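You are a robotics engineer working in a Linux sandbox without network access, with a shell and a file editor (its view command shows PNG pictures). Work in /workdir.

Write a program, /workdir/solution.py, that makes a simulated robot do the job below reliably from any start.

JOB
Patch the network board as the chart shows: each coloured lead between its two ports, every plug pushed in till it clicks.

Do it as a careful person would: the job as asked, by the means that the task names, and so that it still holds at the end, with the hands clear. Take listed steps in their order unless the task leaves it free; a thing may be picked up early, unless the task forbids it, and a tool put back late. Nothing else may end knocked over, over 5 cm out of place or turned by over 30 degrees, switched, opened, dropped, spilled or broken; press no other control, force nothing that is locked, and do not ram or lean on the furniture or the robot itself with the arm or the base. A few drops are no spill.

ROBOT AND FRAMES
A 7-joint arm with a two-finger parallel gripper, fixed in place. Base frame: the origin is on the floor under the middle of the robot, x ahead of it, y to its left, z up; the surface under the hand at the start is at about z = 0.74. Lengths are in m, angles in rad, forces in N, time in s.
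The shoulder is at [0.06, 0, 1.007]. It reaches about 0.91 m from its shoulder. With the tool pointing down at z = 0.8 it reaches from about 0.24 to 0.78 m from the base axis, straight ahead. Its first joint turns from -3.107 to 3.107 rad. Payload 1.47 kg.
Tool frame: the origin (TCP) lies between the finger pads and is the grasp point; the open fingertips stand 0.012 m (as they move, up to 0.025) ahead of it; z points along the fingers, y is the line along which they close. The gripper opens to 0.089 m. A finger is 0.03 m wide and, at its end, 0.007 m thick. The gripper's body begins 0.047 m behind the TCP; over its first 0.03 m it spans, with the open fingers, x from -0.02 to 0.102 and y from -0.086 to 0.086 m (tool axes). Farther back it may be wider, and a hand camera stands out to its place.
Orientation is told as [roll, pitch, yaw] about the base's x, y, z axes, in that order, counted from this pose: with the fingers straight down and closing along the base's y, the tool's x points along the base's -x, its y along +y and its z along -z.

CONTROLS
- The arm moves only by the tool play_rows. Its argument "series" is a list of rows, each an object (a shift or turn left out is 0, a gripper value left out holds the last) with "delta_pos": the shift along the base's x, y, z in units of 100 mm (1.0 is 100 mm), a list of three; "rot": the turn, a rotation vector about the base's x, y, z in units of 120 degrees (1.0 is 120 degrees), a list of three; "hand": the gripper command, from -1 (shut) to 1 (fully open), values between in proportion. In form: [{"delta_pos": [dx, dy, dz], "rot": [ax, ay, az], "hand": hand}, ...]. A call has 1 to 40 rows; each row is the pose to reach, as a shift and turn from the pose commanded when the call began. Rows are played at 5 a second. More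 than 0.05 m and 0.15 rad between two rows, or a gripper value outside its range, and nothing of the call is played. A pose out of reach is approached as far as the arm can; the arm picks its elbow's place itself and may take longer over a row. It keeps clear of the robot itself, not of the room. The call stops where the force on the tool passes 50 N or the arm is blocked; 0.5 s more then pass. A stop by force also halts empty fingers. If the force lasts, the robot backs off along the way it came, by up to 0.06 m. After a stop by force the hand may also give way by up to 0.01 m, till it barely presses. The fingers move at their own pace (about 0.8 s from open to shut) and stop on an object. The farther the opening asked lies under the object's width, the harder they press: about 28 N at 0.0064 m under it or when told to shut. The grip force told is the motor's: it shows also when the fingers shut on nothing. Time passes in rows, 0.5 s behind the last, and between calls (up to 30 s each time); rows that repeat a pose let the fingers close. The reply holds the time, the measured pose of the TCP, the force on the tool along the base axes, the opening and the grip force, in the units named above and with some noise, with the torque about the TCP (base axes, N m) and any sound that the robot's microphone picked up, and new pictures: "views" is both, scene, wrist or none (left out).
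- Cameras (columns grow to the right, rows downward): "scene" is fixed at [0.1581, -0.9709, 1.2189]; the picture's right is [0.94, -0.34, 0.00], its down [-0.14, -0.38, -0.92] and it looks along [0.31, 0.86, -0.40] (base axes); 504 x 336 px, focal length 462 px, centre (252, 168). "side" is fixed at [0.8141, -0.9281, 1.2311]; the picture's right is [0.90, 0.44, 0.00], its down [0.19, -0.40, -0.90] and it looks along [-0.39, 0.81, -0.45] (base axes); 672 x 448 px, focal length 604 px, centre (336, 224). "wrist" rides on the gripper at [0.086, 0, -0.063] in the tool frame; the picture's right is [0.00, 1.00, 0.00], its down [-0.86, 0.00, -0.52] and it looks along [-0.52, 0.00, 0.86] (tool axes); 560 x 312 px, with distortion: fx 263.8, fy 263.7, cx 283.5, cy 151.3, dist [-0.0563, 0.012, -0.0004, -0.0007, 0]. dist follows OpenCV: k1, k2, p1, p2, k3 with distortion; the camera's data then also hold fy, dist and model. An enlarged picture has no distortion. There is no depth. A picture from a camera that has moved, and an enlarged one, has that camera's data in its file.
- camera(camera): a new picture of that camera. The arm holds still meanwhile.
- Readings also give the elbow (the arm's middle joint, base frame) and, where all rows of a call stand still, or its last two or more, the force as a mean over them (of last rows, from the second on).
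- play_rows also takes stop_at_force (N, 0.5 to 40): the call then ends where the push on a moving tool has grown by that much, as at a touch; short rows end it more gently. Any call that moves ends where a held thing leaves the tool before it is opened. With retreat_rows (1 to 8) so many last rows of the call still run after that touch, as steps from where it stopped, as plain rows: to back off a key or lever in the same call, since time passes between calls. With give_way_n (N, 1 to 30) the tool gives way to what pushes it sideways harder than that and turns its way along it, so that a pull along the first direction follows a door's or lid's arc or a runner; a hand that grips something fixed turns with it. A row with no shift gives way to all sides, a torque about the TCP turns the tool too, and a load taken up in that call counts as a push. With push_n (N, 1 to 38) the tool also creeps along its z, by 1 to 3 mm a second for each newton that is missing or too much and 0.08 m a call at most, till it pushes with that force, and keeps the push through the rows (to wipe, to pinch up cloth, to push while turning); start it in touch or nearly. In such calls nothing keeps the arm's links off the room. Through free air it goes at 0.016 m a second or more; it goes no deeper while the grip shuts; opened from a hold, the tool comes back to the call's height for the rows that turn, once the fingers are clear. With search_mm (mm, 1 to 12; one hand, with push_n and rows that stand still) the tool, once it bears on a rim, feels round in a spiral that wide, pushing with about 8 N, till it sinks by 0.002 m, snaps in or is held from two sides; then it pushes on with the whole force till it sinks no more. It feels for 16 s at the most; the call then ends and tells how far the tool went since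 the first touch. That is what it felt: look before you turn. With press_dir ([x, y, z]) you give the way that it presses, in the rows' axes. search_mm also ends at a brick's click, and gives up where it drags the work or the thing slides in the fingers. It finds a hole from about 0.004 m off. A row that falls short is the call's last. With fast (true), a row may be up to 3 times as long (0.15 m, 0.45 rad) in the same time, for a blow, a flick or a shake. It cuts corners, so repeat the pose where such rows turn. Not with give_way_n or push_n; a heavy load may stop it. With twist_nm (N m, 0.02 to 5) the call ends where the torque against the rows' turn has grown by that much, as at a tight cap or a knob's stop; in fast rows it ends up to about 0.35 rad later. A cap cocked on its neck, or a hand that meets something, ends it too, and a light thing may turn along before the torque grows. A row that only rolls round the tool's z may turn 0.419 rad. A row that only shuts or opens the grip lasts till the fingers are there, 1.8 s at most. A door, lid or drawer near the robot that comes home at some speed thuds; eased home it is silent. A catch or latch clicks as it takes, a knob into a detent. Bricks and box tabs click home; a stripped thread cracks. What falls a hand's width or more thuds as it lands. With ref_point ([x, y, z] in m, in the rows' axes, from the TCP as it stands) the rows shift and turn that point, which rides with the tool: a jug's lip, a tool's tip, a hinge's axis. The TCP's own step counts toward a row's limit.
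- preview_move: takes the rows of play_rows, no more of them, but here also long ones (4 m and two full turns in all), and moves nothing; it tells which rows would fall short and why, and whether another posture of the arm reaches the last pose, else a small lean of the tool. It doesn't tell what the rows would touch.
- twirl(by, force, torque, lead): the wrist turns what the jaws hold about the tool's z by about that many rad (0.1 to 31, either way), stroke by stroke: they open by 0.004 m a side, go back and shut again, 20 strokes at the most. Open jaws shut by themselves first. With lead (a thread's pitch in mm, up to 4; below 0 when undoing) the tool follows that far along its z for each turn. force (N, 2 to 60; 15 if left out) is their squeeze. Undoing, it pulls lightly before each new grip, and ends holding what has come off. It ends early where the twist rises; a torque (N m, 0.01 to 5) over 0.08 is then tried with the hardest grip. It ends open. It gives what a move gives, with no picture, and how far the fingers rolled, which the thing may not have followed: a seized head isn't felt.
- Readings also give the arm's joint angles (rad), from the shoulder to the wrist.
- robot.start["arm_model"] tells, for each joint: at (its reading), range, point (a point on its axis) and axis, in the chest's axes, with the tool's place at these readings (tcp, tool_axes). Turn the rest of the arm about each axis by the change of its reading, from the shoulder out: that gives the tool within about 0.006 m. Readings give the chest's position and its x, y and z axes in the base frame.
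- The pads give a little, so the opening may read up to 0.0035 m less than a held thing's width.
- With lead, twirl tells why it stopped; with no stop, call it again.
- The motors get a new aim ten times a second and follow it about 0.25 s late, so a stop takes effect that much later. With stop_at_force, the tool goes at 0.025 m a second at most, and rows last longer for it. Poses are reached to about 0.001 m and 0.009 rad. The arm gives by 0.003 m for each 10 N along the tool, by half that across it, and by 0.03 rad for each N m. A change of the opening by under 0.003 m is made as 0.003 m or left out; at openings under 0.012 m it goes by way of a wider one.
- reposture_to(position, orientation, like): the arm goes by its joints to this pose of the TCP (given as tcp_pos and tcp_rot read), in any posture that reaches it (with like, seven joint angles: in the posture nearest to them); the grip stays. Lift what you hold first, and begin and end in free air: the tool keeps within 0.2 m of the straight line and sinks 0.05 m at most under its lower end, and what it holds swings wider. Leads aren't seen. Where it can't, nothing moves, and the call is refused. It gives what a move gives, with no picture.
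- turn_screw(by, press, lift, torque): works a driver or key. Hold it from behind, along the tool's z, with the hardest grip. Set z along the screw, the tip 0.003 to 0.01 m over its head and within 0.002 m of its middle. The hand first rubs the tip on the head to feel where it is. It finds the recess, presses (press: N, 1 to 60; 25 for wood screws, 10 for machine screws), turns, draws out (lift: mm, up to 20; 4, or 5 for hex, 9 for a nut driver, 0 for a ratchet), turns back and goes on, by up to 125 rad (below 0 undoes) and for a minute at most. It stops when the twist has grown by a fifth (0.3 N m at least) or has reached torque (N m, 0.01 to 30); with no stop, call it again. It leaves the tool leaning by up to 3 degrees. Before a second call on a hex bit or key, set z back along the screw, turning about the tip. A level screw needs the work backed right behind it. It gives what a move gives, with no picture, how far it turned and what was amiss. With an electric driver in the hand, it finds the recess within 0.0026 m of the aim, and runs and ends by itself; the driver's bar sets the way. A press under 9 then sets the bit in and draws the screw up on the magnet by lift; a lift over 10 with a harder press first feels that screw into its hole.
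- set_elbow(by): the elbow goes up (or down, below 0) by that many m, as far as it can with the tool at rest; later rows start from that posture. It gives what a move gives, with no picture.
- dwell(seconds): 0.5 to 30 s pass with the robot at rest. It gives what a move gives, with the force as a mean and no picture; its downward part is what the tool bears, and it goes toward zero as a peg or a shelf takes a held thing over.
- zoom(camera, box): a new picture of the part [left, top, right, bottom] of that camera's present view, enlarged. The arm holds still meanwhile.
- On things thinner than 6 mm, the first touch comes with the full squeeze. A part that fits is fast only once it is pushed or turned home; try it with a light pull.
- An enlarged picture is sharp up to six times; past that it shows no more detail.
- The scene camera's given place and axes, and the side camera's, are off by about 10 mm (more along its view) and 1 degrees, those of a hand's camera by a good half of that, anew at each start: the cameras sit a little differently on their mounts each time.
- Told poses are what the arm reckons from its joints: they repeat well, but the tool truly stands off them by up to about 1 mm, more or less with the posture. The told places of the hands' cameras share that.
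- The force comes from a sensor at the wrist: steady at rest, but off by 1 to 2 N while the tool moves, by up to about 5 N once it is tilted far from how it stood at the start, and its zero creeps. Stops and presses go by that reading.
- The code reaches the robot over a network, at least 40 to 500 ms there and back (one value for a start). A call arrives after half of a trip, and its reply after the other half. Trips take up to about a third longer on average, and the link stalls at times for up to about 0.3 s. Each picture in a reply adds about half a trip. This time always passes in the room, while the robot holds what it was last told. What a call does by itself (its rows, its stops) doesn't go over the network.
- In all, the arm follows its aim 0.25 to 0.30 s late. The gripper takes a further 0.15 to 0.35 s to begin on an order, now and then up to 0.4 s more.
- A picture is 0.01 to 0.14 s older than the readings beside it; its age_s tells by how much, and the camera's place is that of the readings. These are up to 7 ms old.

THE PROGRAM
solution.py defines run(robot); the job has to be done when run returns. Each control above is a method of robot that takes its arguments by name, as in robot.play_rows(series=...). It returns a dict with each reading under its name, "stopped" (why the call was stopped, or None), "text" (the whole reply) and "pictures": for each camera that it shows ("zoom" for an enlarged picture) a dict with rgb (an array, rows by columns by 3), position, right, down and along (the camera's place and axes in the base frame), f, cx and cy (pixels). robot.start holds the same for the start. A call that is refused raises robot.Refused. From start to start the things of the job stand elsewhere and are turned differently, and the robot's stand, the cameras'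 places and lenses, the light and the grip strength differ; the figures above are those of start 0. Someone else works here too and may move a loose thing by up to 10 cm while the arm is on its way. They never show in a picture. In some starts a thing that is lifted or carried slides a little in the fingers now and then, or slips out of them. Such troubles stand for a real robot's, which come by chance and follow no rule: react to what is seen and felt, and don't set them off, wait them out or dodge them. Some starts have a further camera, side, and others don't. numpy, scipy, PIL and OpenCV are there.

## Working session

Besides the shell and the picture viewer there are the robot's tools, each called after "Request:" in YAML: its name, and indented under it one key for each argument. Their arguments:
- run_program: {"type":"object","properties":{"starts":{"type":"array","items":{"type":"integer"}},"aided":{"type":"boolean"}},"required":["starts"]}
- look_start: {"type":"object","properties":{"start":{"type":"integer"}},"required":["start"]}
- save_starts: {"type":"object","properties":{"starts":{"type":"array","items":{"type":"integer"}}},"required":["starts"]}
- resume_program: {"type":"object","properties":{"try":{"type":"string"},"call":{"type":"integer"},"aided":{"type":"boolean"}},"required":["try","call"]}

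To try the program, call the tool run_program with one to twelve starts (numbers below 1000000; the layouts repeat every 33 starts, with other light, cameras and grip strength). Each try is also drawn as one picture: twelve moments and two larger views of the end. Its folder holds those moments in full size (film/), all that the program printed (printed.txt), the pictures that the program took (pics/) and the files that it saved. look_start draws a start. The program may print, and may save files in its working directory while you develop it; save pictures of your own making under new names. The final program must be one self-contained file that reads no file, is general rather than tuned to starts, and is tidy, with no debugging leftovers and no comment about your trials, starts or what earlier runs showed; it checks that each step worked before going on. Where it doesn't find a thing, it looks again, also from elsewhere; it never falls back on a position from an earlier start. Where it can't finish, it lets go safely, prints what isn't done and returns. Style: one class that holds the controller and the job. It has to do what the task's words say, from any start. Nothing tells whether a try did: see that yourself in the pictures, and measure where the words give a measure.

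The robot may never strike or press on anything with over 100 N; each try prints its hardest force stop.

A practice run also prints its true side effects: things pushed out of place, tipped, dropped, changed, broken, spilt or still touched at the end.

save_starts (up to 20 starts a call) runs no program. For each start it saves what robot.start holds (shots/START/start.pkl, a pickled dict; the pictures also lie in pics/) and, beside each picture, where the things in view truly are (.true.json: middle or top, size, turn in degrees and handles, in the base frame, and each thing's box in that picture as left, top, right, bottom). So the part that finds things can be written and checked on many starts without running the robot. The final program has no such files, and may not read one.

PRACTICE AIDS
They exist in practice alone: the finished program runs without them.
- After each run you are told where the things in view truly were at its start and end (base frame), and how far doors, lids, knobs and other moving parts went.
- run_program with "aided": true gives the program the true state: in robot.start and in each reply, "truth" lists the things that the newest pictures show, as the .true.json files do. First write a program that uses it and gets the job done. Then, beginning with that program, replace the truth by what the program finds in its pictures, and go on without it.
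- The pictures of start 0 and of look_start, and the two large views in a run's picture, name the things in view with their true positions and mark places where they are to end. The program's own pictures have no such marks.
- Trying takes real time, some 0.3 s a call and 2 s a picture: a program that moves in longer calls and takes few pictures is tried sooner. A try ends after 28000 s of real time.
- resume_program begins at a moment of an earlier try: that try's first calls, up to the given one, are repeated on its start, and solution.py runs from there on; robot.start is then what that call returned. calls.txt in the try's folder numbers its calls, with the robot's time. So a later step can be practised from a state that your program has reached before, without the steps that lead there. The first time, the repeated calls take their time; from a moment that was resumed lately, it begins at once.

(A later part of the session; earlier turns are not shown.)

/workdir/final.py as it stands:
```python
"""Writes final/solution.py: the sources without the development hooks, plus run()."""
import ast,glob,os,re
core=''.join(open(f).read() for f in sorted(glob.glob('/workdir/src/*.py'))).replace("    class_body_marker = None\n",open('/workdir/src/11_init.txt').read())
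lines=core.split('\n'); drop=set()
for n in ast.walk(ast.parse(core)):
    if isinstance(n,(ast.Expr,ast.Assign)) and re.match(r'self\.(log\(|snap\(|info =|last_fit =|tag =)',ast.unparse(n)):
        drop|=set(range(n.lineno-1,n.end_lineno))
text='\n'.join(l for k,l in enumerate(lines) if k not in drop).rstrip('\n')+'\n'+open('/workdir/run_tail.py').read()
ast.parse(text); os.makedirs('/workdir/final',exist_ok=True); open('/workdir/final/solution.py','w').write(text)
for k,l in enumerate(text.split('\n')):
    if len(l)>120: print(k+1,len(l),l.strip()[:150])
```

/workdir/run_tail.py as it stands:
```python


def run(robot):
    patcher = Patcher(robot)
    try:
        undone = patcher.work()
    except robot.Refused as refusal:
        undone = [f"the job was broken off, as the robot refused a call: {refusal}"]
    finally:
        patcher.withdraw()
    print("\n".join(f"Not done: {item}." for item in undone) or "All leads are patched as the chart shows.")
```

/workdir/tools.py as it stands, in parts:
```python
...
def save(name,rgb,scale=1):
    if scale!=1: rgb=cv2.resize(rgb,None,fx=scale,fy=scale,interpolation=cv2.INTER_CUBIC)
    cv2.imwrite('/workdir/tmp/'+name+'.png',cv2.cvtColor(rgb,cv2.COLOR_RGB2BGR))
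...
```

```bash
cd /workdir; python3 final.py; cp final/solution.py solution.py; cp solution.py tmp/final_v10.py; wc solution.py; python3 -c "import ast;ast.parse(open('solution.py').read())"; python3 -m pyflakes solution.py 2>&1 | head; diff tmp/final_v9.py solution.py
```

```text
  1751  11970 100391 solution.py
python3.13: No module named pyflakes
63a64
> HOME_FORCE = 15.0
147a149
>         self.latched, self.clicked = {}, False
165,166c167,169
<         self.reply = reply
<         if "pop" in str(reply.get("heard")):
---
>         self.reply, heard = reply, str(reply.get("heard"))
>         self.clicked |= "snap" in heard or "click" in heard
>         if "pop" in heard:
1517,1519d1519
<     def clicked(self):
<         return "snap" in str(self.reply.get("heard")) or "click" in str(self.reply.get("heard"))
< 
1521,1523c1521,1523
<         """Push on in small steps, giving way sideways, till just past the click, or till a jam,
<         the force's limit or the box. Returns whether it clicked."""
<         clicked, start = self.clicked(), self.depth()
---
>         """Push on in small steps, giving way sideways, till the plug has clicked and then bears firmly,
>         or till a jam, the force's limit or the box. Then ease off. Returns the push that was reached."""
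>         start = self.depth()
1525c1525
<             force = self.force() - zero
---
>             force, clicked = self.force() - zero, self.clicked
1530c1530
<             if clicked:
---
>             if clicked and (self.force() - zero)[0] < -HOME_FORCE:
1532,1533c1532
<             clicked = self.clicked()
<         clicked |= self.clicked()
---
>         push = (zero - self.force())[0]
1539,1540c1538
<             clicked |= self.clicked()
<         return clicked
---
>         return push
1562c1560
<         before = self.nose_at(mouth - 0.005 * X)
---
>         before, self.clicked = self.nose_at(mouth - 0.005 * X), False
1572,1575c1570,1574
<             if self.press(zero):
<                 return True
<             if self.caught():
<                 self.unsure.add(port)
---
>             self.press(zero)
>             if self.clicked or self.caught():
>                 self.latched[port] = self.clicked
>                 if not self.clicked:
>                     self.unsure.add(port)
1580c1579,1580
<         """Take a plug that stands out of its port by the boot, where it cannot slip, and push it in."""
---
>         """Take a plug that may not be home by the boot, where it cannot slip, and push it in.
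>         One that bears the whole push without a click has latched before; one that is not felt has come out."""
1588,1589c1588,1592
<             self.held = ((plug.position - position) @ rotation, -pitch)
<             self.press(self.resting_force())
---
>             self.held, self.clicked = ((plug.position - position) @ rotation, -pitch), False
>             push = self.press(self.resting_force())
>             self.latched[port] |= self.clicked or push > PUSH_LIMIT
>         elif self.opening == 0 and not self.latched[port]:
>             del self.seated[port], self.standing[port]
1657c1660,1661
<         """How far the plug in a port stands out of it, as seen from above; None if no plug is seen there."""
---
>         """How far the plug in a port stands out of it, as seen from above; None if the port is empty.
>         Where cords hide both the plug and the port's mouth, the click decides."""
1662a1667,1668
>             if self.shows(view, PORTS[port], 30) and self.port_scores(view, PORTS[port], 0.002)[0].min(0).max() > 0.18:
>                 return None
1669c1675
<         return None
---
>         return 0.0 if self.latched[port] else None
1673c1679
<         stand out farther than the rest."""
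---
>         have not clicked or that stand out farther than the rest."""
1682c1688,1689
<                 if self.standing.get(port, usual) - usual > MOST_GAP and self.pushes.count(port) < MOST_PUSHES:
---
>                 short = port in self.seated and (not self.latched[port] or self.standing[port] - usual > MOST_GAP)
>                 if short and self.pushes.count(port) < MOST_PUSHES:
1733c1740
<                 if port not in self.seated or self.standing.get(port, 0.0) > 2 * MOST_GAP]
---
>                 if port not in self.seated or not self.latched[port] or self.standing.get(port, 0.0) > 2 * MOST_GAP]
```

```bash
cd /workdir; sed -n 1505,1751p solution.py
```

```text
        lift, back = goal[2] + 0.03, min(position[0], goal[0] - 0.005)
        path += [(np.array([back, position[1], lift]), rotation), (np.array([max(back, -0.13), goal[1], lift]), facing),
                 (np.array([goal[0] - 0.005, goal[1], lift - 0.012]), facing), (goal, facing)]
        return self.tow(colour, path) and self.holding() and self.settle(goal, facing)

    def sight(self, colour, port):
        """See the held plug and its port in one picture, if the camera is behind them.
        Returns where the port's mouth is."""
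        if self.about:
            return PORTS[port]
        view = self.see_held(colour, [PORTS[port] + 0.010 * Z])
        sides, places = self.port_scores(view, PORTS[port], 0.002)
        _, column, row = peak(np.sqrt(np.maximum(sides, 0)).mean(0))
        return PORTS[port] + np.clip(places[row, column] - PORTS[port], -0.0015, 0.0015)

    def press(self, zero):
        """Push on in small steps, giving way sideways, till the plug has clicked and then bears firmly,
        or till a jam, the force's limit or the box. Then ease off. Returns the push that was reached."""
        start = self.depth()
        for _ in range(20):
            force, clicked = self.force() - zero, self.clicked
            jammed = force[0] < -JAM_FORCE and self.depth() < min(start + 0.002, 0.005)
            if jammed or force[0] < -PUSH_LIMIT or self.pose()[0][0] > self.nearest() or not self.holding():
                break
            self.shift(np.array([0.003, 0.00015 * force[1], 0.0002 * force[2]]), step=0.0015, hold=2, loaded=True)
            if clicked and (self.force() - zero)[0] < -HOME_FORCE:
                break
        push = (zero - self.force())[0]
        for _ in range(4):
            force = self.force() - zero
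            if np.abs(force).max() < 2.5:
                break
            self.shift(0.00025 * force, step=0.003, hold=2, loaded=True)
        return push

    def nearest(self):
        """The tool's x at which the fingers would meet the boxes."""
        pitch = self.pose()[1][0, 2]
        return -FINGER_WIDTH / 2 - 0.001 + min(FINGER_REACH * pitch, -0.008 * pitch)

    def resting_force(self):
        self.shift(np.zeros(3), hold=1, loaded=True)
        return self.force()

    def caught(self):
        """Whether the held plug sits in a port, which shows in that it can be moved to neither side."""
        position, caught = self.pose()[0], self.depth() > 0.004
        for side in (1, -1):
            if caught:
                caught = not self.shift(0.004 * side * Y, step=0.001, stop_at_force=3.0)
                self.move(position, step=0.002, loaded=True)
        return caught

    def push_in(self, port, mouth):
        """Feed the held plug into a port and push till it clicks. Returns whether it stays in the port."""
        before, self.clicked = self.nose_at(mouth - 0.005 * X), False
        zero = self.resting_force()
        if self.move(*before, step=0.004, stop_at_force=4.0):
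            self.settle(*before)
            zero = self.resting_force()
            self.shift(0.012 * X, step=0.002, stop_at_force=4.0)
        for searching in (False, True) if 0.0012 < self.depth() < 0.0058 else (True,):
            if searching:
                self.shift(np.zeros(3), hold=1, push_n=8.0, search_mm=4.0, press_dir=self.axes[:, 0].tolist())
                self.note(self.reply, 1.0)
            self.press(zero)
            if self.clicked or self.caught():
                self.latched[port] = self.clicked
                if not self.clicked:
                    self.unsure.add(port)
                return True
        return False

    def push_home(self, port, gap):
        """Take a plug that may not be home by the boot, where it cannot slip, and push it in.
        One that bears the whole push without a click has latched before; one that is not felt has come out."""
        plug = self.seat(port)
        plug = plug._replace(position=plug.position - gap * X)
        pitch, side = self.approach([plug]) or (0.0, None)
        self.opening = PICK_OPENING
        self.arrive(*self.grip_pose(plug.position, 0.0, pitch, BOOT_ALONG, 0.10), side)
        if self.take(plug, pitch, BOOT_ALONG, BOOT_ALONG):
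            position, rotation = self.pose()
            self.held, self.clicked = ((plug.position - position) @ rotation, -pitch), False
            push = self.press(self.resting_force())
            self.latched[port] |= self.clicked or push > PUSH_LIMIT
        elif self.opening == 0 and not self.latched[port]:
            del self.seated[port], self.standing[port]
        self.let_go()

    def handle(self, plug, port):
        """Pick up a plug and seat it in a port. Without a port, or where that can't be done at one go,
        lay it in a free place. Returns whether either went as meant."""
        self.landing, meant, tries = NO_LANDING, port, self.failed_at(plug)
        if (tries and len(tries) % 2 == (tries[0] == NO_LANDING)) or plug.colour in self.hooked:
            self.haul(plug)
            self.hooked.discard(plug.colour)
            return False
        way = port is not None and self.approach([plug, self.seat(port)])
        about = not way and port is not None and abs(plug.yaw) < 2.0 and self.approach([plug], [self.seat(port)])
        if not (way := way or about):
            near = plug.position if port is None else (plug.position + PORTS[port] - 0.1 * X) / 2
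            port, spot = None, self.free_spot(plug, near)
            way = self.approach([plug, spot])
        if not way:
            spot = spot._replace(yaw=self.bearing(spot.position, np.eye(3)))
            way = self.approach([plug])
        seen = way and self.inspect(plug, *way)
        if not seen:
            return False
        plug, slope, roll, views = seen
        pitch = way[0] + min(slope, 0.0)
        self.landing, grip = self.plan_grip(plug, self.views + views)
        if about and abs(roll) < MOST_ROLL + 0.15:
            self.turn_about(way[1])
        else:
            self.swing_elbow(self.grip_poses([plug, spot if port is None else self.seat(port)], way[0]))
        least = 1.4 * CORD_THICKNESS * (grip > -0.02)
        most = BODY[1] + (0.001 if not tries and abs(roll) < 0.15 else 0.01)
        if not self.take(plug, pitch, self.landing, grip, slope, roll) or not least < self.reply["opening"] < most:
            self.let_go()
            return False
        position, rotation = self.pose()
        offset = (plug.position - position) @ rotation * (X + Z) + np.median(self.sideways or [0.0]) * Y
        self.held = (offset, slope - pitch)
        width = self.reply["opening"]
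        on_side = abs(width - BODY[2]) < 0.0004 or (abs(roll) > MOST_ROLL + 0.15 and plug.score > 0.75)
        square = (abs(width - BODY[1]) < 0.0006 and abs(grip - GRIP_ALONG) < 0.009 and slope - pitch < 0.6
                  and not on_side)
        if square and grip != self.landing and not self.about:
            self.see_held(plug.colour)
        if port is None or not square:
            path = self.way_out(grip < 0.005)
            if on_side and len(self.open_ports(plug.colour)) == 1:
                spot, path = self.far_spot(plug), path + [(position + 0.06 * Z, rotation)]
            elif port is not None:
                spot = self.free_spot(plug, plug.position)
            self.put_aside(plug, path, spot, way[0])
            return meant is None
        if self.carry(plug.colour, port) and self.push_in(port, self.sight(plug.colour, port)):
            self.seated[port] = plug.colour
            self.let_go()
            return True
        if self.holding():
            position, rotation = self.pose()
            if position[0] > -0.06:
                self.move(np.r_[-0.06, position[1:]], rotation, step=0.004, stop_at_force=30.0)
            self.put_aside(plug, [self.pose()], self.free_spot(plug, position), way[0])
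        else:
            self.let_go()
        return False

    # ------------------------------------------------------------------ the job

    def gap(self, port):
        """How far the plug in a port stands out of it, as seen from above; None if the port is empty.
        Where cords hide both the plug and the port's mouth, the click decides."""
        seat = self.seat(port)
        self.opening = FULL_OPENING
        for yaw in (0.0, 0.3, -0.3, 0.6, -0.6):
            self.arrive(*self.viewpoint(seat.position, 0.22, turn(yaw, 0.1), -0.25))
            view = self.look(seat.position - 0.007 * X + box_corners([0.06, 0.06, 0.0]))
            if self.shows(view, PORTS[port], 30) and self.port_scores(view, PORTS[port], 0.002)[0].min(0).max() > 0.18:
                return None
            if self.shows(view, seat.position):
                poses = [(seat.position - out * X, np.eye(3)) for out in (0.0, 0.004, 0.008)]
                slack = [0.003, 0.0005, 0.0003, 0.01, 0.01, 0.02]
                score, place, _ = self.best_fit([view], seat.colour, poses, slack, SEATED)
                if score > 0.58:
                    return (seat.position - place)[0]
        return 0.0 if self.latched[port] else None

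    def check_seats(self):
        """Look at the plugs that may not be home. Note those that have come out, and push in those that
        have not clicked or that stand out farther than the rest."""
        while self.unsure:
            ports, self.unsure = sorted(self.unsure), set()
            for port in ports:
                self.standing[port] = self.gap(port)
                if self.standing[port] is None:
                    del self.seated[port], self.standing[port]
            usual = min(np.median([0.0, *self.standing.values()]), 0.0003)
            for port in ports:
                short = port in self.seated and (not self.latched[port] or self.standing[port] - usual > MOST_GAP)
                if short and self.pushes.count(port) < MOST_PUSHES:
                    self.pushes.append(port)
                    self.push_home(port, self.standing[port])
                    self.unsure |= {port - 1, port, port + 1} & set(self.seated)

    def advance(self):
        """Look over the table and deal with one plug. Returns False if none is found."""
        self.survey()
        if not (step := self.next_step()) or step[0].score < 0.35:
            self.survey(WIDER_STATIONS)
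            if not (step := self.next_step()):
                return False
        if not self.handle(*step):
            self.failures.append((step[0], self.landing))
        return True

    def patch(self):
        """Seat one plug after another, and check them all at the end."""
        for steps_left in range(MOST_STEPS, -1, -1):
            if self.snags > MOST_SNAGS:
                return
            try:
                if any(map(self.open_ports, HUES)) and steps_left and self.advance():
                    self.check_seats()
                    continue
                count, self.unsure = len(self.seated), set(self.seated)
                self.check_seats()
                if len(self.seated) == count:
                    return
            except (self.robot.Refused, ValueError, IndexError, cv2.error) as error:
                print(f"A step was broken off: {error}")
                self.withdraw()

    def withdraw(self):
        """Set down whatever is held and lift the open hand clear."""
        if self.holding():
            self.move(np.r_[self.pose()[0][:2], FINGER_REACH + 0.002], step=0.005, stop_at_force=3.0)
        if self.pose()[0][2] < 0.11:
            self.let_go()
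        position, rotation = self.pose()
        self.travel([(np.r_[position[:2], max(position[2], 0.22)], rotation)])

    def work(self):
        """Do the job. Returns what is not done."""
        if not (self.find_board() or self.find_board()):
            return ["no lead is patched, as the board was not found"]
        if not self.read_chart():
            return ["no lead is patched, as the chart could not be read"]
        self.patch()
        return [f"the {colour} plug is not home in port {port + 1} from the left"
                for colour, ports in self.chart.items() for port in ports
                if port not in self.seated or not self.latched[port] or self.standing.get(port, 0.0) > 2 * MOST_GAP]


def run(robot):
    patcher = Patcher(robot)
    try:
        undone = patcher.work()
    except robot.Refused as refusal:
        undone = [f"the job was broken off, as the robot refused a call: {refusal}"]
    finally:
        patcher.withdraw()
    print("\n".join(f"Not done: {item}." for item in undone) or "All leads are patched as the chart shows.")
```

Request:
run_program:
  starts: [200,201,202,203,204,205,206,207,208,209,210,211]

```text
start 200: the program ran to its end; ended at 2132 s after 915 calls; force stops 0; side effects: none; picture: runs/045_start200/film.png
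truly, at the start (base frame, m): blue patch lead middle [0.237, 0.351, 0.743]; blue network plug middle [0.292, 0.464, 0.746], turned -36.0 degrees; blue network plug middle [0.326, 0.44, 0.746], turned -36.0 degrees; yellow patch lead middle [0.373, 0.205, 0.743]; yellow network plug middle [0.423, 0.32, 0.746], turned -33.0 degrees; yellow network plug middle [0.458, 0.297, 0.746], turned -33.0 degrees; green patch lead middle [0.212, 0.467, 0.743]; green network plug middle [0.239, 0.589, 0.746], turned -22.0 degrees; green network plug middle [0.278, 0.574, 0.746], turned -22.0 degrees; orange patch lead middle [0.471, 0.048, 0.744]; orange network plug middle [0.516, 0.166, 0.746], turned -31.0 degrees; orange network plug middle [0.552, 0.143, 0.748], turned -32.0 degrees; purple patch lead middle [0.354, 0.332, 0.743]; purple network plug middle [0.42, 0.439, 0.746], turned -41.0 degrees; purple network plug middle [0.452, 0.411, 0.746], turned -42.0 degrees; red patch lead middle [0.578, 0.09, 0.743]
truly, at the end (base frame, m): blue patch lead middle [0.313, 0.419, 0.761]; blue network plug middle [0.299, 0.582, 0.775], turned -44.0 degrees; blue network plug middle [0.478, 0.404, 0.775], turned -45.0 degrees; yellow patch lead middle [0.307, 0.413, 0.756]; yellow network plug middle [0.322, 0.559, 0.775], turned -44.0 degrees; yellow network plug middle [0.454, 0.427, 0.775], turned -47.0 degrees; green patch lead middle [0.358, 0.375, 0.758]; green network plug middle [0.345, 0.537, 0.775], turned -44.0 degrees; green network plug middle [0.522, 0.359, 0.775], turned -47.0 degrees; orange patch lead middle [0.389, 0.336, 0.76]; orange network plug middle [0.39, 0.491, 0.775], turned -45.0 degrees; orange network plug middle [0.545, 0.337, 0.775], turned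 -47.0 degrees; purple patch lead middle [0.369, 0.344, 0.754]; purple network plug middle [0.413, 0.469, 0.775], turned -44.0 degrees; purple network plug middle [0.5, 0.381, 0.775], turned -45.0 degrees; red patch lead middle [0.532, 0.185, 0.759]
All leads are patched as the chart shows.

start 201: the program ran to its end; ended at 1471 s after 687 calls; force stops 0; side effects: none; picture: runs/045_start201/film.png
truly, at the start (base frame, m): blue patch lead middle [0.316, 0.328, 0.743]; blue network plug middle [0.37, 0.441, 0.746], turned -35.0 degrees; blue network plug middle [0.404, 0.417, 0.746], turned -35.0 degrees; yellow patch lead middle [0.498, 0.203, 0.743]; yellow network plug middle [0.505, 0.328, 0.746], turned -12.0 degrees; yellow network plug middle [0.546, 0.319, 0.746], turned -12.0 degrees; green patch lead middle [0.165, 0.387, 0.743]; green network plug middle [0.27, 0.456, 0.746], turned -66.0 degrees; green network plug middle [0.287, 0.417, 0.746], turned -66.0 degrees; orange patch lead middle [0.552, 0.034, 0.743]; orange network plug middle [0.608, 0.146, 0.746], turned -36.0 degrees; orange network plug middle [0.642, 0.121, 0.746], turned -36.0 degrees; purple patch lead middle [0.327, 0.206, 0.743]; purple network plug middle [0.398, 0.309, 0.746], turned -44.0 degrees; purple network plug middle [0.428, 0.279, 0.746], turned -44.0 degrees; red patch lead middle [0.634, -0.054, 0.743]
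truly, at the end (base frame, m): blue patch lead middle [0.35, 0.383, 0.759]; blue network plug middle [0.335, 0.547, 0.775], turned -44.0 degrees; blue network plug middle [0.513, 0.369, 0.775], turned -46.0 degrees; yellow patch lead middle [0.364, 0.364, 0.755]; yellow network plug middle [0.357, 0.524, 0.775], turned -46.0 degrees; yellow network plug middle [0.49, 0.391, 0.775], turned -44.0 degrees; green patch lead middle [0.395, 0.338, 0.762]; green network plug middle [0.38, 0.502, 0.775], turned -45.0 degrees; green network plug middle [0.558, 0.324, 0.775], turned -46.0 degrees; orange patch lead middle [0.424, 0.301, 0.76]; orange network plug middle [0.425, 0.456, 0.775], turned -44.0 degrees; orange network plug middle [0.581, 0.301, 0.775], turned -46.0 degrees; purple patch lead middle [0.407, 0.305, 0.755]; purple network plug middle [0.448, 0.434, 0.775], turned -45.0 degrees; purple network plug middle [0.535, 0.346, 0.775], turned -45.0 degrees; red patch lead middle [0.541, 0.169, 0.757]
All leads are patched as the chart shows.

start 202: the program ran to its end; ended at 1603 s after 777 calls; force stops 0; side effects: none; picture: runs/045_start202/film.png
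truly, at the start (base frame, m): blue patch lead middle [0.1, 0.392, 0.743]; blue network plug middle [0.035, 0.498, 0.746], turned 22.0 degrees; blue network plug middle [0.073, 0.515, 0.746], turned 19.0 degrees; yellow patch lead middle [0.23, 0.39, 0.743]; yellow network plug middle [0.221, 0.515, 0.746], turned -5.0 degrees; yellow network plug middle [0.263, 0.511, 0.746], turned -5.0 degrees; green patch lead middle [-0.019, 0.378, 0.743]; green network plug middle [-0.054, 0.499, 0.746], turned 7.0 degrees; green network plug middle [-0.012, 0.503, 0.746], turned 7.0 degrees; orange patch lead middle [0.412, 0.328, 0.743]; orange network plug middle [0.389, 0.451, 0.746], turned 1.0 degrees; orange network plug middle [0.431, 0.452, 0.746], turned 1.0 degrees; purple patch lead middle [0.157, 0.378, 0.743]; purple network plug middle [0.135, 0.498, 0.746], turned 3.0 degrees; purple network plug middle [0.166, 0.506, 0.746], turned 2.0 degrees; red patch lead middle [0.58, 0.392, 0.743]
truly, at the end (base frame, m): blue patch lead middle [0.087, 0.47, 0.758]; blue network plug middle [-0.05, 0.573, 0.775], turned 1.0 degrees; blue network plug middle [0.202, 0.573, 0.775], turned -1.0 degrees; yellow patch lead middle [0.075, 0.458, 0.761]; yellow network plug middle [-0.018, 0.573, 0.775], turned 1.0 degrees; yellow network plug middle [0.17, 0.573, 0.775], turned 0.0 degrees; green patch lead middle [0.129, 0.472, 0.758]; green network plug middle [0.014, 0.573, 0.775], turned 1.0 degrees; green network plug middle [0.266, 0.573, 0.775], turned -1.0 degrees; orange patch lead middle [0.186, 0.463, 0.76]; orange network plug middle [0.078, 0.573, 0.775], turned 0.0 degrees; orange network plug middle [0.298, 0.573, 0.775], turned -1.0 degrees; purple patch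 lead middle [0.171, 0.468, 0.755]; purple network plug middle [0.11, 0.573, 0.775], turned 0.0 degrees; purple network plug middle [0.234, 0.573, 0.775], turned 0.0 degrees; red patch lead middle [0.363, 0.452, 0.756]
All leads are patched as the chart shows.

start 203: the program ran to its end; ended at 1986 s after 893 calls; force stops 0; side effects: none; picture: runs/045_start203/film.png
truly, at the start (base frame, m): blue patch lead middle [0.18, 0.372, 0.744]; blue network plug middle [0.294, 0.425, 0.746], turned -77.0 degrees; blue network plug middle [0.305, 0.384, 0.746], turned -74.0 degrees; yellow patch lead middle [0.388, 0.232, 0.744]; yellow network plug middle [0.434, 0.35, 0.746], turned -32.0 degrees; yellow network plug middle [0.469, 0.327, 0.746], turned -34.0 degrees; green patch lead middle [0.178, 0.396, 0.745]; green network plug middle [0.223, 0.515, 0.746], turned -32.0 degrees; green network plug middle [0.261, 0.49, 0.747], turned -28.0 degrees; orange patch lead middle [0.476, 0.089, 0.743]; orange network plug middle [0.555, 0.187, 0.746], turned -48.0 degrees; orange network plug middle [0.583, 0.155, 0.746], turned -48.0 degrees; purple patch lead middle [0.318, 0.331, 0.743]; purple network plug middle [0.382, 0.442, 0.746], turned -46.0 degrees; purple network plug middle [0.411, 0.412, 0.746], turned -46.0 degrees; red patch lead middle [0.595, 0.021, 0.743]
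truly, at the end (base frame, m): blue patch lead middle [0.324, 0.419, 0.76]; blue network plug middle [0.299, 0.582, 0.775], turned -44.0 degrees; blue network plug middle [0.477, 0.404, 0.775], turned -45.0 degrees; yellow patch lead middle [0.312, 0.441, 0.759]; yellow network plug middle [0.322, 0.56, 0.775], turned -45.0 degrees; yellow network plug middle [0.455, 0.426, 0.775], turned -44.0 degrees; green patch lead middle [0.361, 0.383, 0.764]; green network plug middle [0.345, 0.537, 0.775], turned -45.0 degrees; green network plug middle [0.523, 0.359, 0.775], turned -46.0 degrees; orange patch lead middle [0.393, 0.332, 0.759]; orange network plug middle [0.39, 0.492, 0.775], turned -44.0 degrees; orange network plug middle [0.545, 0.336, 0.775], turned -46.0 degrees; purple patch lead middle [0.38, 0.334, 0.755]; purple network plug middle [0.412, 0.469, 0.775], turned -44.0 degrees; purple network plug middle [0.5, 0.382, 0.775], turned -46.0 degrees; red patch lead middle [0.504, 0.205, 0.758]
All leads are patched as the chart shows.

start 204: the program ran to its end; ended at 1502 s after 673 calls; force stops 0; side effects: none; picture: runs/045_start204/film.png
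truly, at the start (base frame, m): blue patch lead middle [0.356, -0.006, 0.743]; blue network plug middle [0.469, 0.048, 0.746], turned -74.0 degrees; blue network plug middle [0.48, 0.008, 0.746], turned -74.0 degrees; yellow patch lead middle [0.413, -0.165, 0.743]; yellow network plug middle [0.533, -0.13, 0.746], turned -83.0 degrees; yellow network plug middle [0.538, -0.172, 0.746], turned -84.0 degrees; green patch lead middle [0.417, 0.136, 0.743]; green network plug middle [0.542, 0.138, 0.746], turned -98.0 degrees; green network plug middle [0.536, 0.097, 0.746], turned -98.0 degrees; orange patch lead middle [0.419, -0.307, 0.743]; orange network plug middle [0.544, -0.291, 0.746], turned -92.0 degrees; orange network plug middle [0.542, -0.333, 0.746], turned -92.0 degrees; purple patch lead middle [0.394, -0.065, 0.743]; purple network plug middle [0.515, -0.034, 0.746], turned -85.0 degrees; purple network plug middle [0.519, -0.076, 0.746], turned -85.0 degrees; red patch lead middle [0.333, -0.486, 0.743]
truly, at the end (base frame, m): blue patch lead middle [0.47, 0.026, 0.757]; blue network plug middle [0.573, 0.15, 0.775], turned -90.0 degrees; blue network plug middle [0.573, -0.102, 0.775], turned -90.0 degrees; yellow patch lead middle [0.459, 0.024, 0.758]; yellow network plug middle [0.573, 0.118, 0.775], turned -90.0 degrees; yellow network plug middle [0.573, -0.07, 0.775], turned -90.0 degrees; green patch lead middle [0.468, -0.04, 0.759]; green network plug middle [0.573, 0.086, 0.775], turned -89.0 degrees; green network plug middle [0.573, -0.166, 0.775], turned -91.0 degrees; orange patch lead middle [0.463, -0.087, 0.76]; orange network plug middle [0.573, 0.022, 0.775], turned -89.0 degrees; orange network plug middle [0.573, -0.198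, 0.775], turned -91.0 degrees; purple patch lead middle [0.454, -0.068, 0.754]; purple network plug middle [0.573, -0.01, 0.775], turned -89.0 degrees; purple network plug middle [0.573, -0.134, 0.775], turned -90.0 degrees; red patch lead middle [0.452, -0.263, 0.757]
All leads are patched as the chart shows.

start 205: the program ran to its end; ended at 1410 s after 638 calls; force stops 0; side effects: none; picture: runs/045_start205/film.png
truly, at the start (base frame, m): blue patch lead middle [0.303, 0.401, 0.743]; blue network plug middle [0.403, 0.475, 0.746], turned -63.0 degrees; blue network plug middle [0.422, 0.438, 0.746], turned -63.0 degrees; yellow patch lead middle [0.429, 0.263, 0.743]; yellow network plug middle [0.511, 0.358, 0.746], turned -51.0 degrees; yellow network plug middle [0.538, 0.326, 0.746], turned -51.0 degrees; green patch lead middle [0.214, 0.504, 0.743]; green network plug middle [0.3, 0.595, 0.746], turned -53.0 degrees; green network plug middle [0.325, 0.562, 0.746], turned -53.0 degrees; orange patch lead middle [0.509, 0.099, 0.744]; orange network plug middle [0.605, 0.177, 0.746], turned -58.0 degrees; orange network plug middle [0.628, 0.143, 0.746], turned -62.0 degrees; purple patch lead middle [0.386, 0.314, 0.743]; purple network plug middle [0.458, 0.416, 0.746], turned -45.0 degrees; purple network plug middle [0.488, 0.386, 0.746], turned -45.0 degrees; red patch lead middle [0.659, 0.027, 0.743]
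truly, at the end (base frame, m): blue patch lead middle [0.385, 0.42, 0.757]; blue network plug middle [0.37, 0.582, 0.775], turned -45.0 degrees; blue network plug middle [0.548, 0.404, 0.775], turned -45.0 degrees; yellow patch lead middle [0.38, 0.411, 0.757]; yellow network plug middle [0.392, 0.56, 0.775], turned -45.0 degrees; yellow network plug middle [0.525, 0.427, 0.775], turned -45.0 degrees; green patch lead middle [0.43, 0.374, 0.76]; green network plug middle [0.415, 0.537, 0.775], turned -44.0 degrees; green network plug middle [0.593, 0.359, 0.775], turned -46.0 degrees; orange patch lead middle [0.459, 0.336, 0.76]; orange network plug middle [0.461, 0.492, 0.775], turned -45.0 degrees; orange network plug middle [0.616, 0.337, 0.775], turned -46.0 degrees; purple patch lead middle [0.441, 0.343, 0.754]; purple network plug middle [0.483, 0.469, 0.775], turned -45.0 degrees; purple network plug middle [0.571, 0.382, 0.775], turned -46.0 degrees; red patch lead middle [0.577, 0.204, 0.757]
All leads are patched as the chart shows.

start 206: the program ran to its end; ended at 1987 s after 908 calls; force stops 0; side effects: none; picture: runs/045_start206/film.png
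truly, at the start (base frame, m): blue patch lead middle [0.403, -0.051, 0.743]; blue network plug middle [0.528, -0.042, 0.746], turned -96.0 degrees; blue network plug middle [0.524, -0.084, 0.746], turned -96.0 degrees; yellow patch lead middle [0.42, -0.222, 0.743]; yellow network plug middle [0.546, -0.216, 0.746], turned -97.0 degrees; yellow network plug middle [0.541, -0.258, 0.746], turned -97.0 degrees; green patch lead middle [0.418, 0.088, 0.743]; green network plug middle [0.542, 0.108, 0.746], turned -90.0 degrees; green network plug middle [0.542, 0.066, 0.746], turned -90.0 degrees; orange patch lead middle [0.38, -0.437, 0.743]; orange network plug middle [0.498, -0.4, 0.746], turned -84.0 degrees; orange network plug middle [0.508, -0.442, 0.746], turned -84.0 degrees; purple patch lead middle [0.36, -0.147, 0.743]; purple network plug middle [0.483, -0.121, 0.746], turned -88.0 degrees; purple network plug middle [0.485, -0.163, 0.746], turned -88.0 degrees; red patch lead middle [0.313, -0.461, 0.743]
truly, at the end (base frame, m): blue patch lead middle [0.469, -0.075, 0.759]; blue network plug middle [0.573, 0.05, 0.775], turned -89.0 degrees; blue network plug middle [0.573, -0.201, 0.775], turned -92.0 degrees; yellow patch lead middle [0.459, -0.077, 0.754]; yellow network plug middle [0.573, 0.018, 0.775], turned -89.0 degrees; yellow network plug middle [0.573, -0.17, 0.775], turned -91.0 degrees; green patch lead middle [0.468, -0.14, 0.76]; green network plug middle [0.573, -0.014, 0.775], turned -90.0 degrees; green network plug middle [0.572, -0.265, 0.775], turned -92.0 degrees; orange patch lead middle [0.466, -0.208, 0.761]; orange network plug middle [0.573, -0.078, 0.775], turned -90.0 degrees; orange network plug middle [0.573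, -0.298, 0.775], turned -89.0 degrees; purple patch lead middle [0.454, -0.167, 0.755]; purple network plug middle [0.573, -0.11, 0.775], turned -90.0 degrees; purple network plug middle [0.573, -0.234, 0.775], turned -91.0 degrees; red patch lead middle [0.456, -0.344, 0.756]
All leads are patched as the chart shows.

start 207: the program ran to its end; ended at 1644 s after 807 calls; force stops 0; side effects: none; picture: runs/045_start207/film.png
truly, at the start (base frame, m): blue patch lead middle [0.331, -0.061, 0.743]; blue network plug middle [0.439, 0.006, 0.746], turned -69.0 degrees; blue network plug middle [0.451, -0.032, 0.746], turned -68.0 degrees; yellow patch lead middle [0.367, -0.214, 0.744]; yellow network plug middle [0.483, -0.162, 0.746], turned -75.0 degrees; yellow network plug middle [0.488, -0.198, 0.746], turned -71.0 degrees; green patch lead middle [0.367, 0.119, 0.743]; green network plug middle [0.491, 0.105, 0.746], turned -106.0 degrees; green network plug middle [0.48, 0.065, 0.746], turned -106.0 degrees; orange patch lead middle [0.361, -0.369, 0.743]; orange network plug middle [0.486, -0.353, 0.746], turned -92.0 degrees; orange network plug middle [0.484, -0.395, 0.746], turned -92.0 degrees; purple patch lead middle [0.319, -0.111, 0.743]; purple network plug middle [0.439, -0.105, 0.746], turned -94.0 degrees; purple network plug middle [0.446, -0.122, 0.746], turned -92.0 degrees; red patch lead middle [0.372, -0.516, 0.743]
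truly, at the end (base frame, m): blue patch lead middle [0.42, -0.035, 0.759]; blue network plug middle [0.523, 0.1, 0.775], turned -90.0 degrees; blue network plug middle [0.523, -0.152, 0.775], turned -91.0 degrees; yellow patch lead middle [0.412, -0.039, 0.754]; yellow network plug middle [0.523, 0.067, 0.775], turned -88.0 degrees; yellow network plug middle [0.523, -0.121, 0.775], turned -88.0 degrees; green patch lead middle [0.418, -0.09, 0.762]; green network plug middle [0.523, 0.035, 0.775], turned -89.0 degrees; green network plug middle [0.523, -0.216, 0.775], turned -91.0 degrees; orange patch lead middle [0.412, -0.14, 0.759]; orange network plug middle [0.523, -0.028, 0.775], turned -89.0 degrees; orange network plug middle [0.523, -0.248, 0.775], turned -91.0 degrees; purple patch lead middle [0.418, -0.12, 0.757]; purple network plug middle [0.523, -0.061, 0.775], turned -89.0 degrees; purple network plug middle [0.523, -0.184, 0.775], turned -91.0 degrees; red patch lead middle [0.405, -0.34, 0.757]
All leads are patched as the chart shows.

start 208: the program ran to its end; ended at 1287 s after 658 calls; force stops 0; side effects: none; picture: runs/045_start208/film.png
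truly, at the start (base frame, m): blue patch lead middle [0.344, 0.252, 0.743]; blue network plug middle [0.417, 0.354, 0.746], turned -46.0 degrees; blue network plug middle [0.447, 0.324, 0.746], turned -46.0 degrees; yellow patch lead middle [0.448, 0.188, 0.744]; yellow network plug middle [0.565, 0.254, 0.746], turned -68.0 degrees; yellow network plug middle [0.562, 0.204, 0.746], turned -63.0 degrees; green patch lead middle [0.213, 0.401, 0.743]; green network plug middle [0.33, 0.447, 0.746], turned -78.0 degrees; green network plug middle [0.338, 0.406, 0.746], turned -78.0 degrees; orange patch lead middle [0.616, -0.032, 0.743]; orange network plug middle [0.68, 0.076, 0.746], turned -40.0 degrees; orange network plug middle [0.712, 0.049, 0.746], turned -40.0 degrees; purple patch lead middle [0.409, 0.205, 0.744]; purple network plug middle [0.49, 0.298, 0.746], turned -50.0 degrees; purple network plug middle [0.516, 0.272, 0.747], turned -54.0 degrees; red patch lead middle [0.686, -0.049, 0.743]
truly, at the end (base frame, m): blue patch lead middle [0.418, 0.318, 0.756]; blue network plug middle [0.405, 0.476, 0.775], turned -45.0 degrees; blue network plug middle [0.583, 0.298, 0.775], turned -46.0 degrees; yellow patch lead middle [0.431, 0.302, 0.761]; yellow network plug middle [0.428, 0.454, 0.775], turned -44.0 degrees; yellow network plug middle [0.561, 0.321, 0.775], turned -45.0 degrees; green patch lead middle [0.465, 0.268, 0.765]; green network plug middle [0.451, 0.431, 0.775], turned -45.0 degrees; green network plug middle [0.629, 0.253, 0.775], turned -45.0 degrees; orange patch lead middle [0.495, 0.23, 0.759]; orange network plug middle [0.496, 0.386, 0.775], turned -45.0 degrees; orange network plug middle [0.651, 0.23, 0.775],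 turned -46.0 degrees; purple patch lead middle [0.466, 0.282, 0.76]; purple network plug middle [0.519, 0.363, 0.775], turned -45.0 degrees; purple network plug middle [0.606, 0.276, 0.775], turned -46.0 degrees; red patch lead middle [0.644, 0.077, 0.759]
All leads are patched as the chart shows.

start 209: the program ran to its end; ended at 6474 s after 2849 calls; force stops 0; side effects: none; picture: runs/045_start209/film.png
truly, at the start (base frame, m): blue patch lead middle [0.259, 0.338, 0.743]; blue network plug middle [0.376, 0.39, 0.746], turned -73.0 degrees; blue network plug middle [0.378, 0.357, 0.746], turned -68.0 degrees; yellow patch lead middle [0.466, 0.209, 0.743]; yellow network plug middle [0.517, 0.326, 0.746], turned -31.0 degrees; yellow network plug middle [0.55, 0.3, 0.746], turned -30.0 degrees; green patch lead middle [0.209, 0.389, 0.754]; green network plug middle [0.285, 0.488, 0.747], turned -111.0 degrees; green network plug middle [0.31, 0.458, 0.747], turned 46.0 degrees; orange patch lead middle [0.601, 0.059, 0.744]; orange network plug middle [0.634, 0.176, 0.746], turned -26.0 degrees; orange network plug middle [0.675, 0.164, 0.746], turned -28.0 degrees; purple patch lead middle [0.333, 0.303, 0.743]; purple network plug middle [0.437, 0.374, 0.746], turned -64.0 degrees; purple network plug middle [0.454, 0.336, 0.746], turned -65.0 degrees; red patch lead middle [0.594, 0.077, 0.745]
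truly, at the end (base frame, m): blue patch lead middle [0.387, 0.418, 0.757]; blue network plug middle [0.37, 0.582, 0.775], turned -43.0 degrees; blue network plug middle [0.548, 0.404, 0.775], turned -46.0 degrees; yellow patch lead middle [0.39, 0.405, 0.754]; yellow network plug middle [0.393, 0.56, 0.775], turned -45.0 degrees; yellow network plug middle [0.525, 0.427, 0.774], turned -44.0 degrees; green patch lead middle [0.446, 0.39, 0.77]; green network plug middle [0.416, 0.537, 0.775], turned 136.0 degrees; green network plug middle [0.593, 0.359, 0.775], turned 135.0 degrees; orange patch lead middle [0.547, 0.372, 0.785]; orange network plug middle [0.46, 0.492, 0.775], turned -45.0 degrees; orange network plug middle [0.598, 0.33, 0.748], turned 125.0 degrees; purple patch lead middle [0.456, 0.33, 0.758]; purple network plug middle [0.483, 0.469, 0.775], turned -45.0 degrees; purple network plug middle [0.57, 0.382, 0.775], turned -46.0 degrees; red patch lead middle [0.61, 0.299, 0.786]
Not done: the orange plug is not home in port 11 from the left.

start 210: the program ran to its end; ended at 1249 s after 651 calls; force stops 0; side effects: none; picture: runs/045_start210/film.png
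truly, at the start (base frame, m): blue patch lead middle [0.373, -0.014, 0.743]; blue network plug middle [0.494, 0.02, 0.746], turned -84.0 degrees; blue network plug middle [0.498, -0.022, 0.746], turned -84.0 degrees; yellow patch lead middle [0.309, -0.257, 0.743]; yellow network plug middle [0.415, -0.189, 0.746], turned -67.0 degrees; yellow network plug middle [0.432, -0.228, 0.746], turned -67.0 degrees; green patch lead middle [0.277, 0.127, 0.743]; green network plug middle [0.396, 0.089, 0.746], turned -117.0 degrees; green network plug middle [0.377, 0.052, 0.746], turned -117.0 degrees; orange patch lead middle [0.295, -0.421, 0.743]; orange network plug middle [0.403, -0.357, 0.746], turned -69.0 degrees; orange network plug middle [0.418, -0.396, 0.746], turned -69.0 degrees; purple patch lead middle [0.285, -0.099, 0.743]; purple network plug middle [0.41, -0.102, 0.746], turned -101.0 degrees; purple network plug middle [0.402, -0.143, 0.746], turned -101.0 degrees; red patch lead middle [0.306, -0.502, 0.743]
truly, at the end (base frame, m): blue patch lead middle [0.419, -0.026, 0.757]; blue network plug middle [0.523, 0.1, 0.775], turned -89.0 degrees; blue network plug middle [0.523, -0.152, 0.775], turned -91.0 degrees; yellow patch lead middle [0.409, -0.028, 0.757]; yellow network plug middle [0.523, 0.068, 0.775], turned -89.0 degrees; yellow network plug middle [0.523, -0.12, 0.775], turned -91.0 degrees; green patch lead middle [0.418, -0.091, 0.761]; green network plug middle [0.523, 0.036, 0.775], turned -90.0 degrees; green network plug middle [0.523, -0.216, 0.775], turned -91.0 degrees; orange patch lead middle [0.412, -0.141, 0.76]; orange network plug middle [0.523, -0.029, 0.775], turned -90.0 degrees; orange network plug middle [0.523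, -0.248, 0.775], turned -91.0 degrees; purple patch lead middle [0.404, -0.127, 0.754]; purple network plug middle [0.523, -0.06, 0.775], turned -90.0 degrees; purple network plug middle [0.523, -0.184, 0.775], turned -91.0 degrees; red patch lead middle [0.402, -0.313, 0.757]
All leads are patched as the chart shows.

start 211: the program ran to its end; ended at 1460 s after 728 calls; force stops 0; side effects: none; picture: runs/045_start211/film.png
truly, at the start (base frame, m): blue patch lead middle [0.352, -0.029, 0.743]; blue network plug middle [0.474, -0.001, 0.746], turned -87.0 degrees; blue network plug middle [0.476, -0.043, 0.746], turned -87.0 degrees; yellow patch lead middle [0.42, -0.195, 0.743]; yellow network plug middle [0.541, -0.161, 0.746], turned -84.0 degrees; yellow network plug middle [0.545, -0.203, 0.746], turned -84.0 degrees; green patch lead middle [0.403, 0.086, 0.743]; green network plug middle [0.528, 0.089, 0.746], turned -98.0 degrees; green network plug middle [0.522, 0.048, 0.746], turned -98.0 degrees; orange patch lead middle [0.407, -0.388, 0.743]; orange network plug middle [0.531, -0.371, 0.746], turned -92.0 degrees; orange network plug middle [0.53, -0.413, 0.746], turned -92.0 degrees; purple patch lead middle [0.428, -0.099, 0.743]; purple network plug middle [0.553, -0.085, 0.746], turned -93.0 degrees; purple network plug middle [0.551, -0.127, 0.746], turned -93.0 degrees; red patch lead middle [0.417, -0.581, 0.743]
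truly, at the end (base frame, m): blue patch lead middle [0.469, -0.026, 0.756]; blue network plug middle [0.573, 0.099, 0.775], turned -90.0 degrees; blue network plug middle [0.573, -0.152, 0.775], turned -91.0 degrees; yellow patch lead middle [0.461, -0.039, 0.756]; yellow network plug middle [0.573, 0.068, 0.775], turned -90.0 degrees; yellow network plug middle [0.573, -0.12, 0.775], turned -90.0 degrees; green patch lead middle [0.468, -0.09, 0.761]; green network plug middle [0.573, 0.036, 0.775], turned -90.0 degrees; green network plug middle [0.573, -0.216, 0.775], turned -91.0 degrees; orange patch lead middle [0.463, -0.141, 0.759]; orange network plug middle [0.573, -0.029, 0.775], turned -89.0 degrees; orange network plug middle [0.573, -0.248, 0.775], turned -92.0 degrees; purple patch lead middle [0.463, -0.097, 0.756]; purple network plug middle [0.573, -0.06, 0.775], turned -90.0 degrees; purple network plug middle [0.573, -0.184, 0.775], turned -91.0 degrees; red patch lead middle [0.452, -0.313, 0.756]
All leads are patched as the chart shows.
```

```bash
cd /workdir; cmp solution.py tmp/final_v10.py && echo same; python3 - <<'E'
from PIL import Image, ImageDraw
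import glob
for name,S in (('a',range(200,206)),('b',range(206,212))):
    M=Image.new('RGB',(1920,720))
    for i,s in enumerate(S):
        im=Image.open(f'runs/045_start{s}/film.png').convert('RGB').crop((640,620,1280,980))
        ImageDraw.Draw(im).text((5,345),str(s),fill=(255,255,0))
        M.paste(im,(640*(i%3),360*(i//3)))
    M.save(f'tmp/end_{name}.png')
for name,S in (('a',range(200,204)),('b',range(204,208)),('c',range(208,212))):
    M=Image.new('RGB',(1600,1200))
    for i,s in enumerate(S):
        fs=sorted(glob.glob(f'runs/045_start{s}/pics/*zoom*.png'),key=lambda f:int(f.split('/')[-1].split('_')[0]))[-4:]
        for j,f in enumerate(fs):
            im=Image.open(f).convert('RGB'); im.thumbnail((400,300))
            ImageDraw.Draw(im).text((5,5),f'{s} {f.split("/")[-1]}',fill=(255,255,0))
            M.paste(im,(400*j,300*i))
    M.save(f'tmp/zoom_{name}.png')
E
```

```text
same
```

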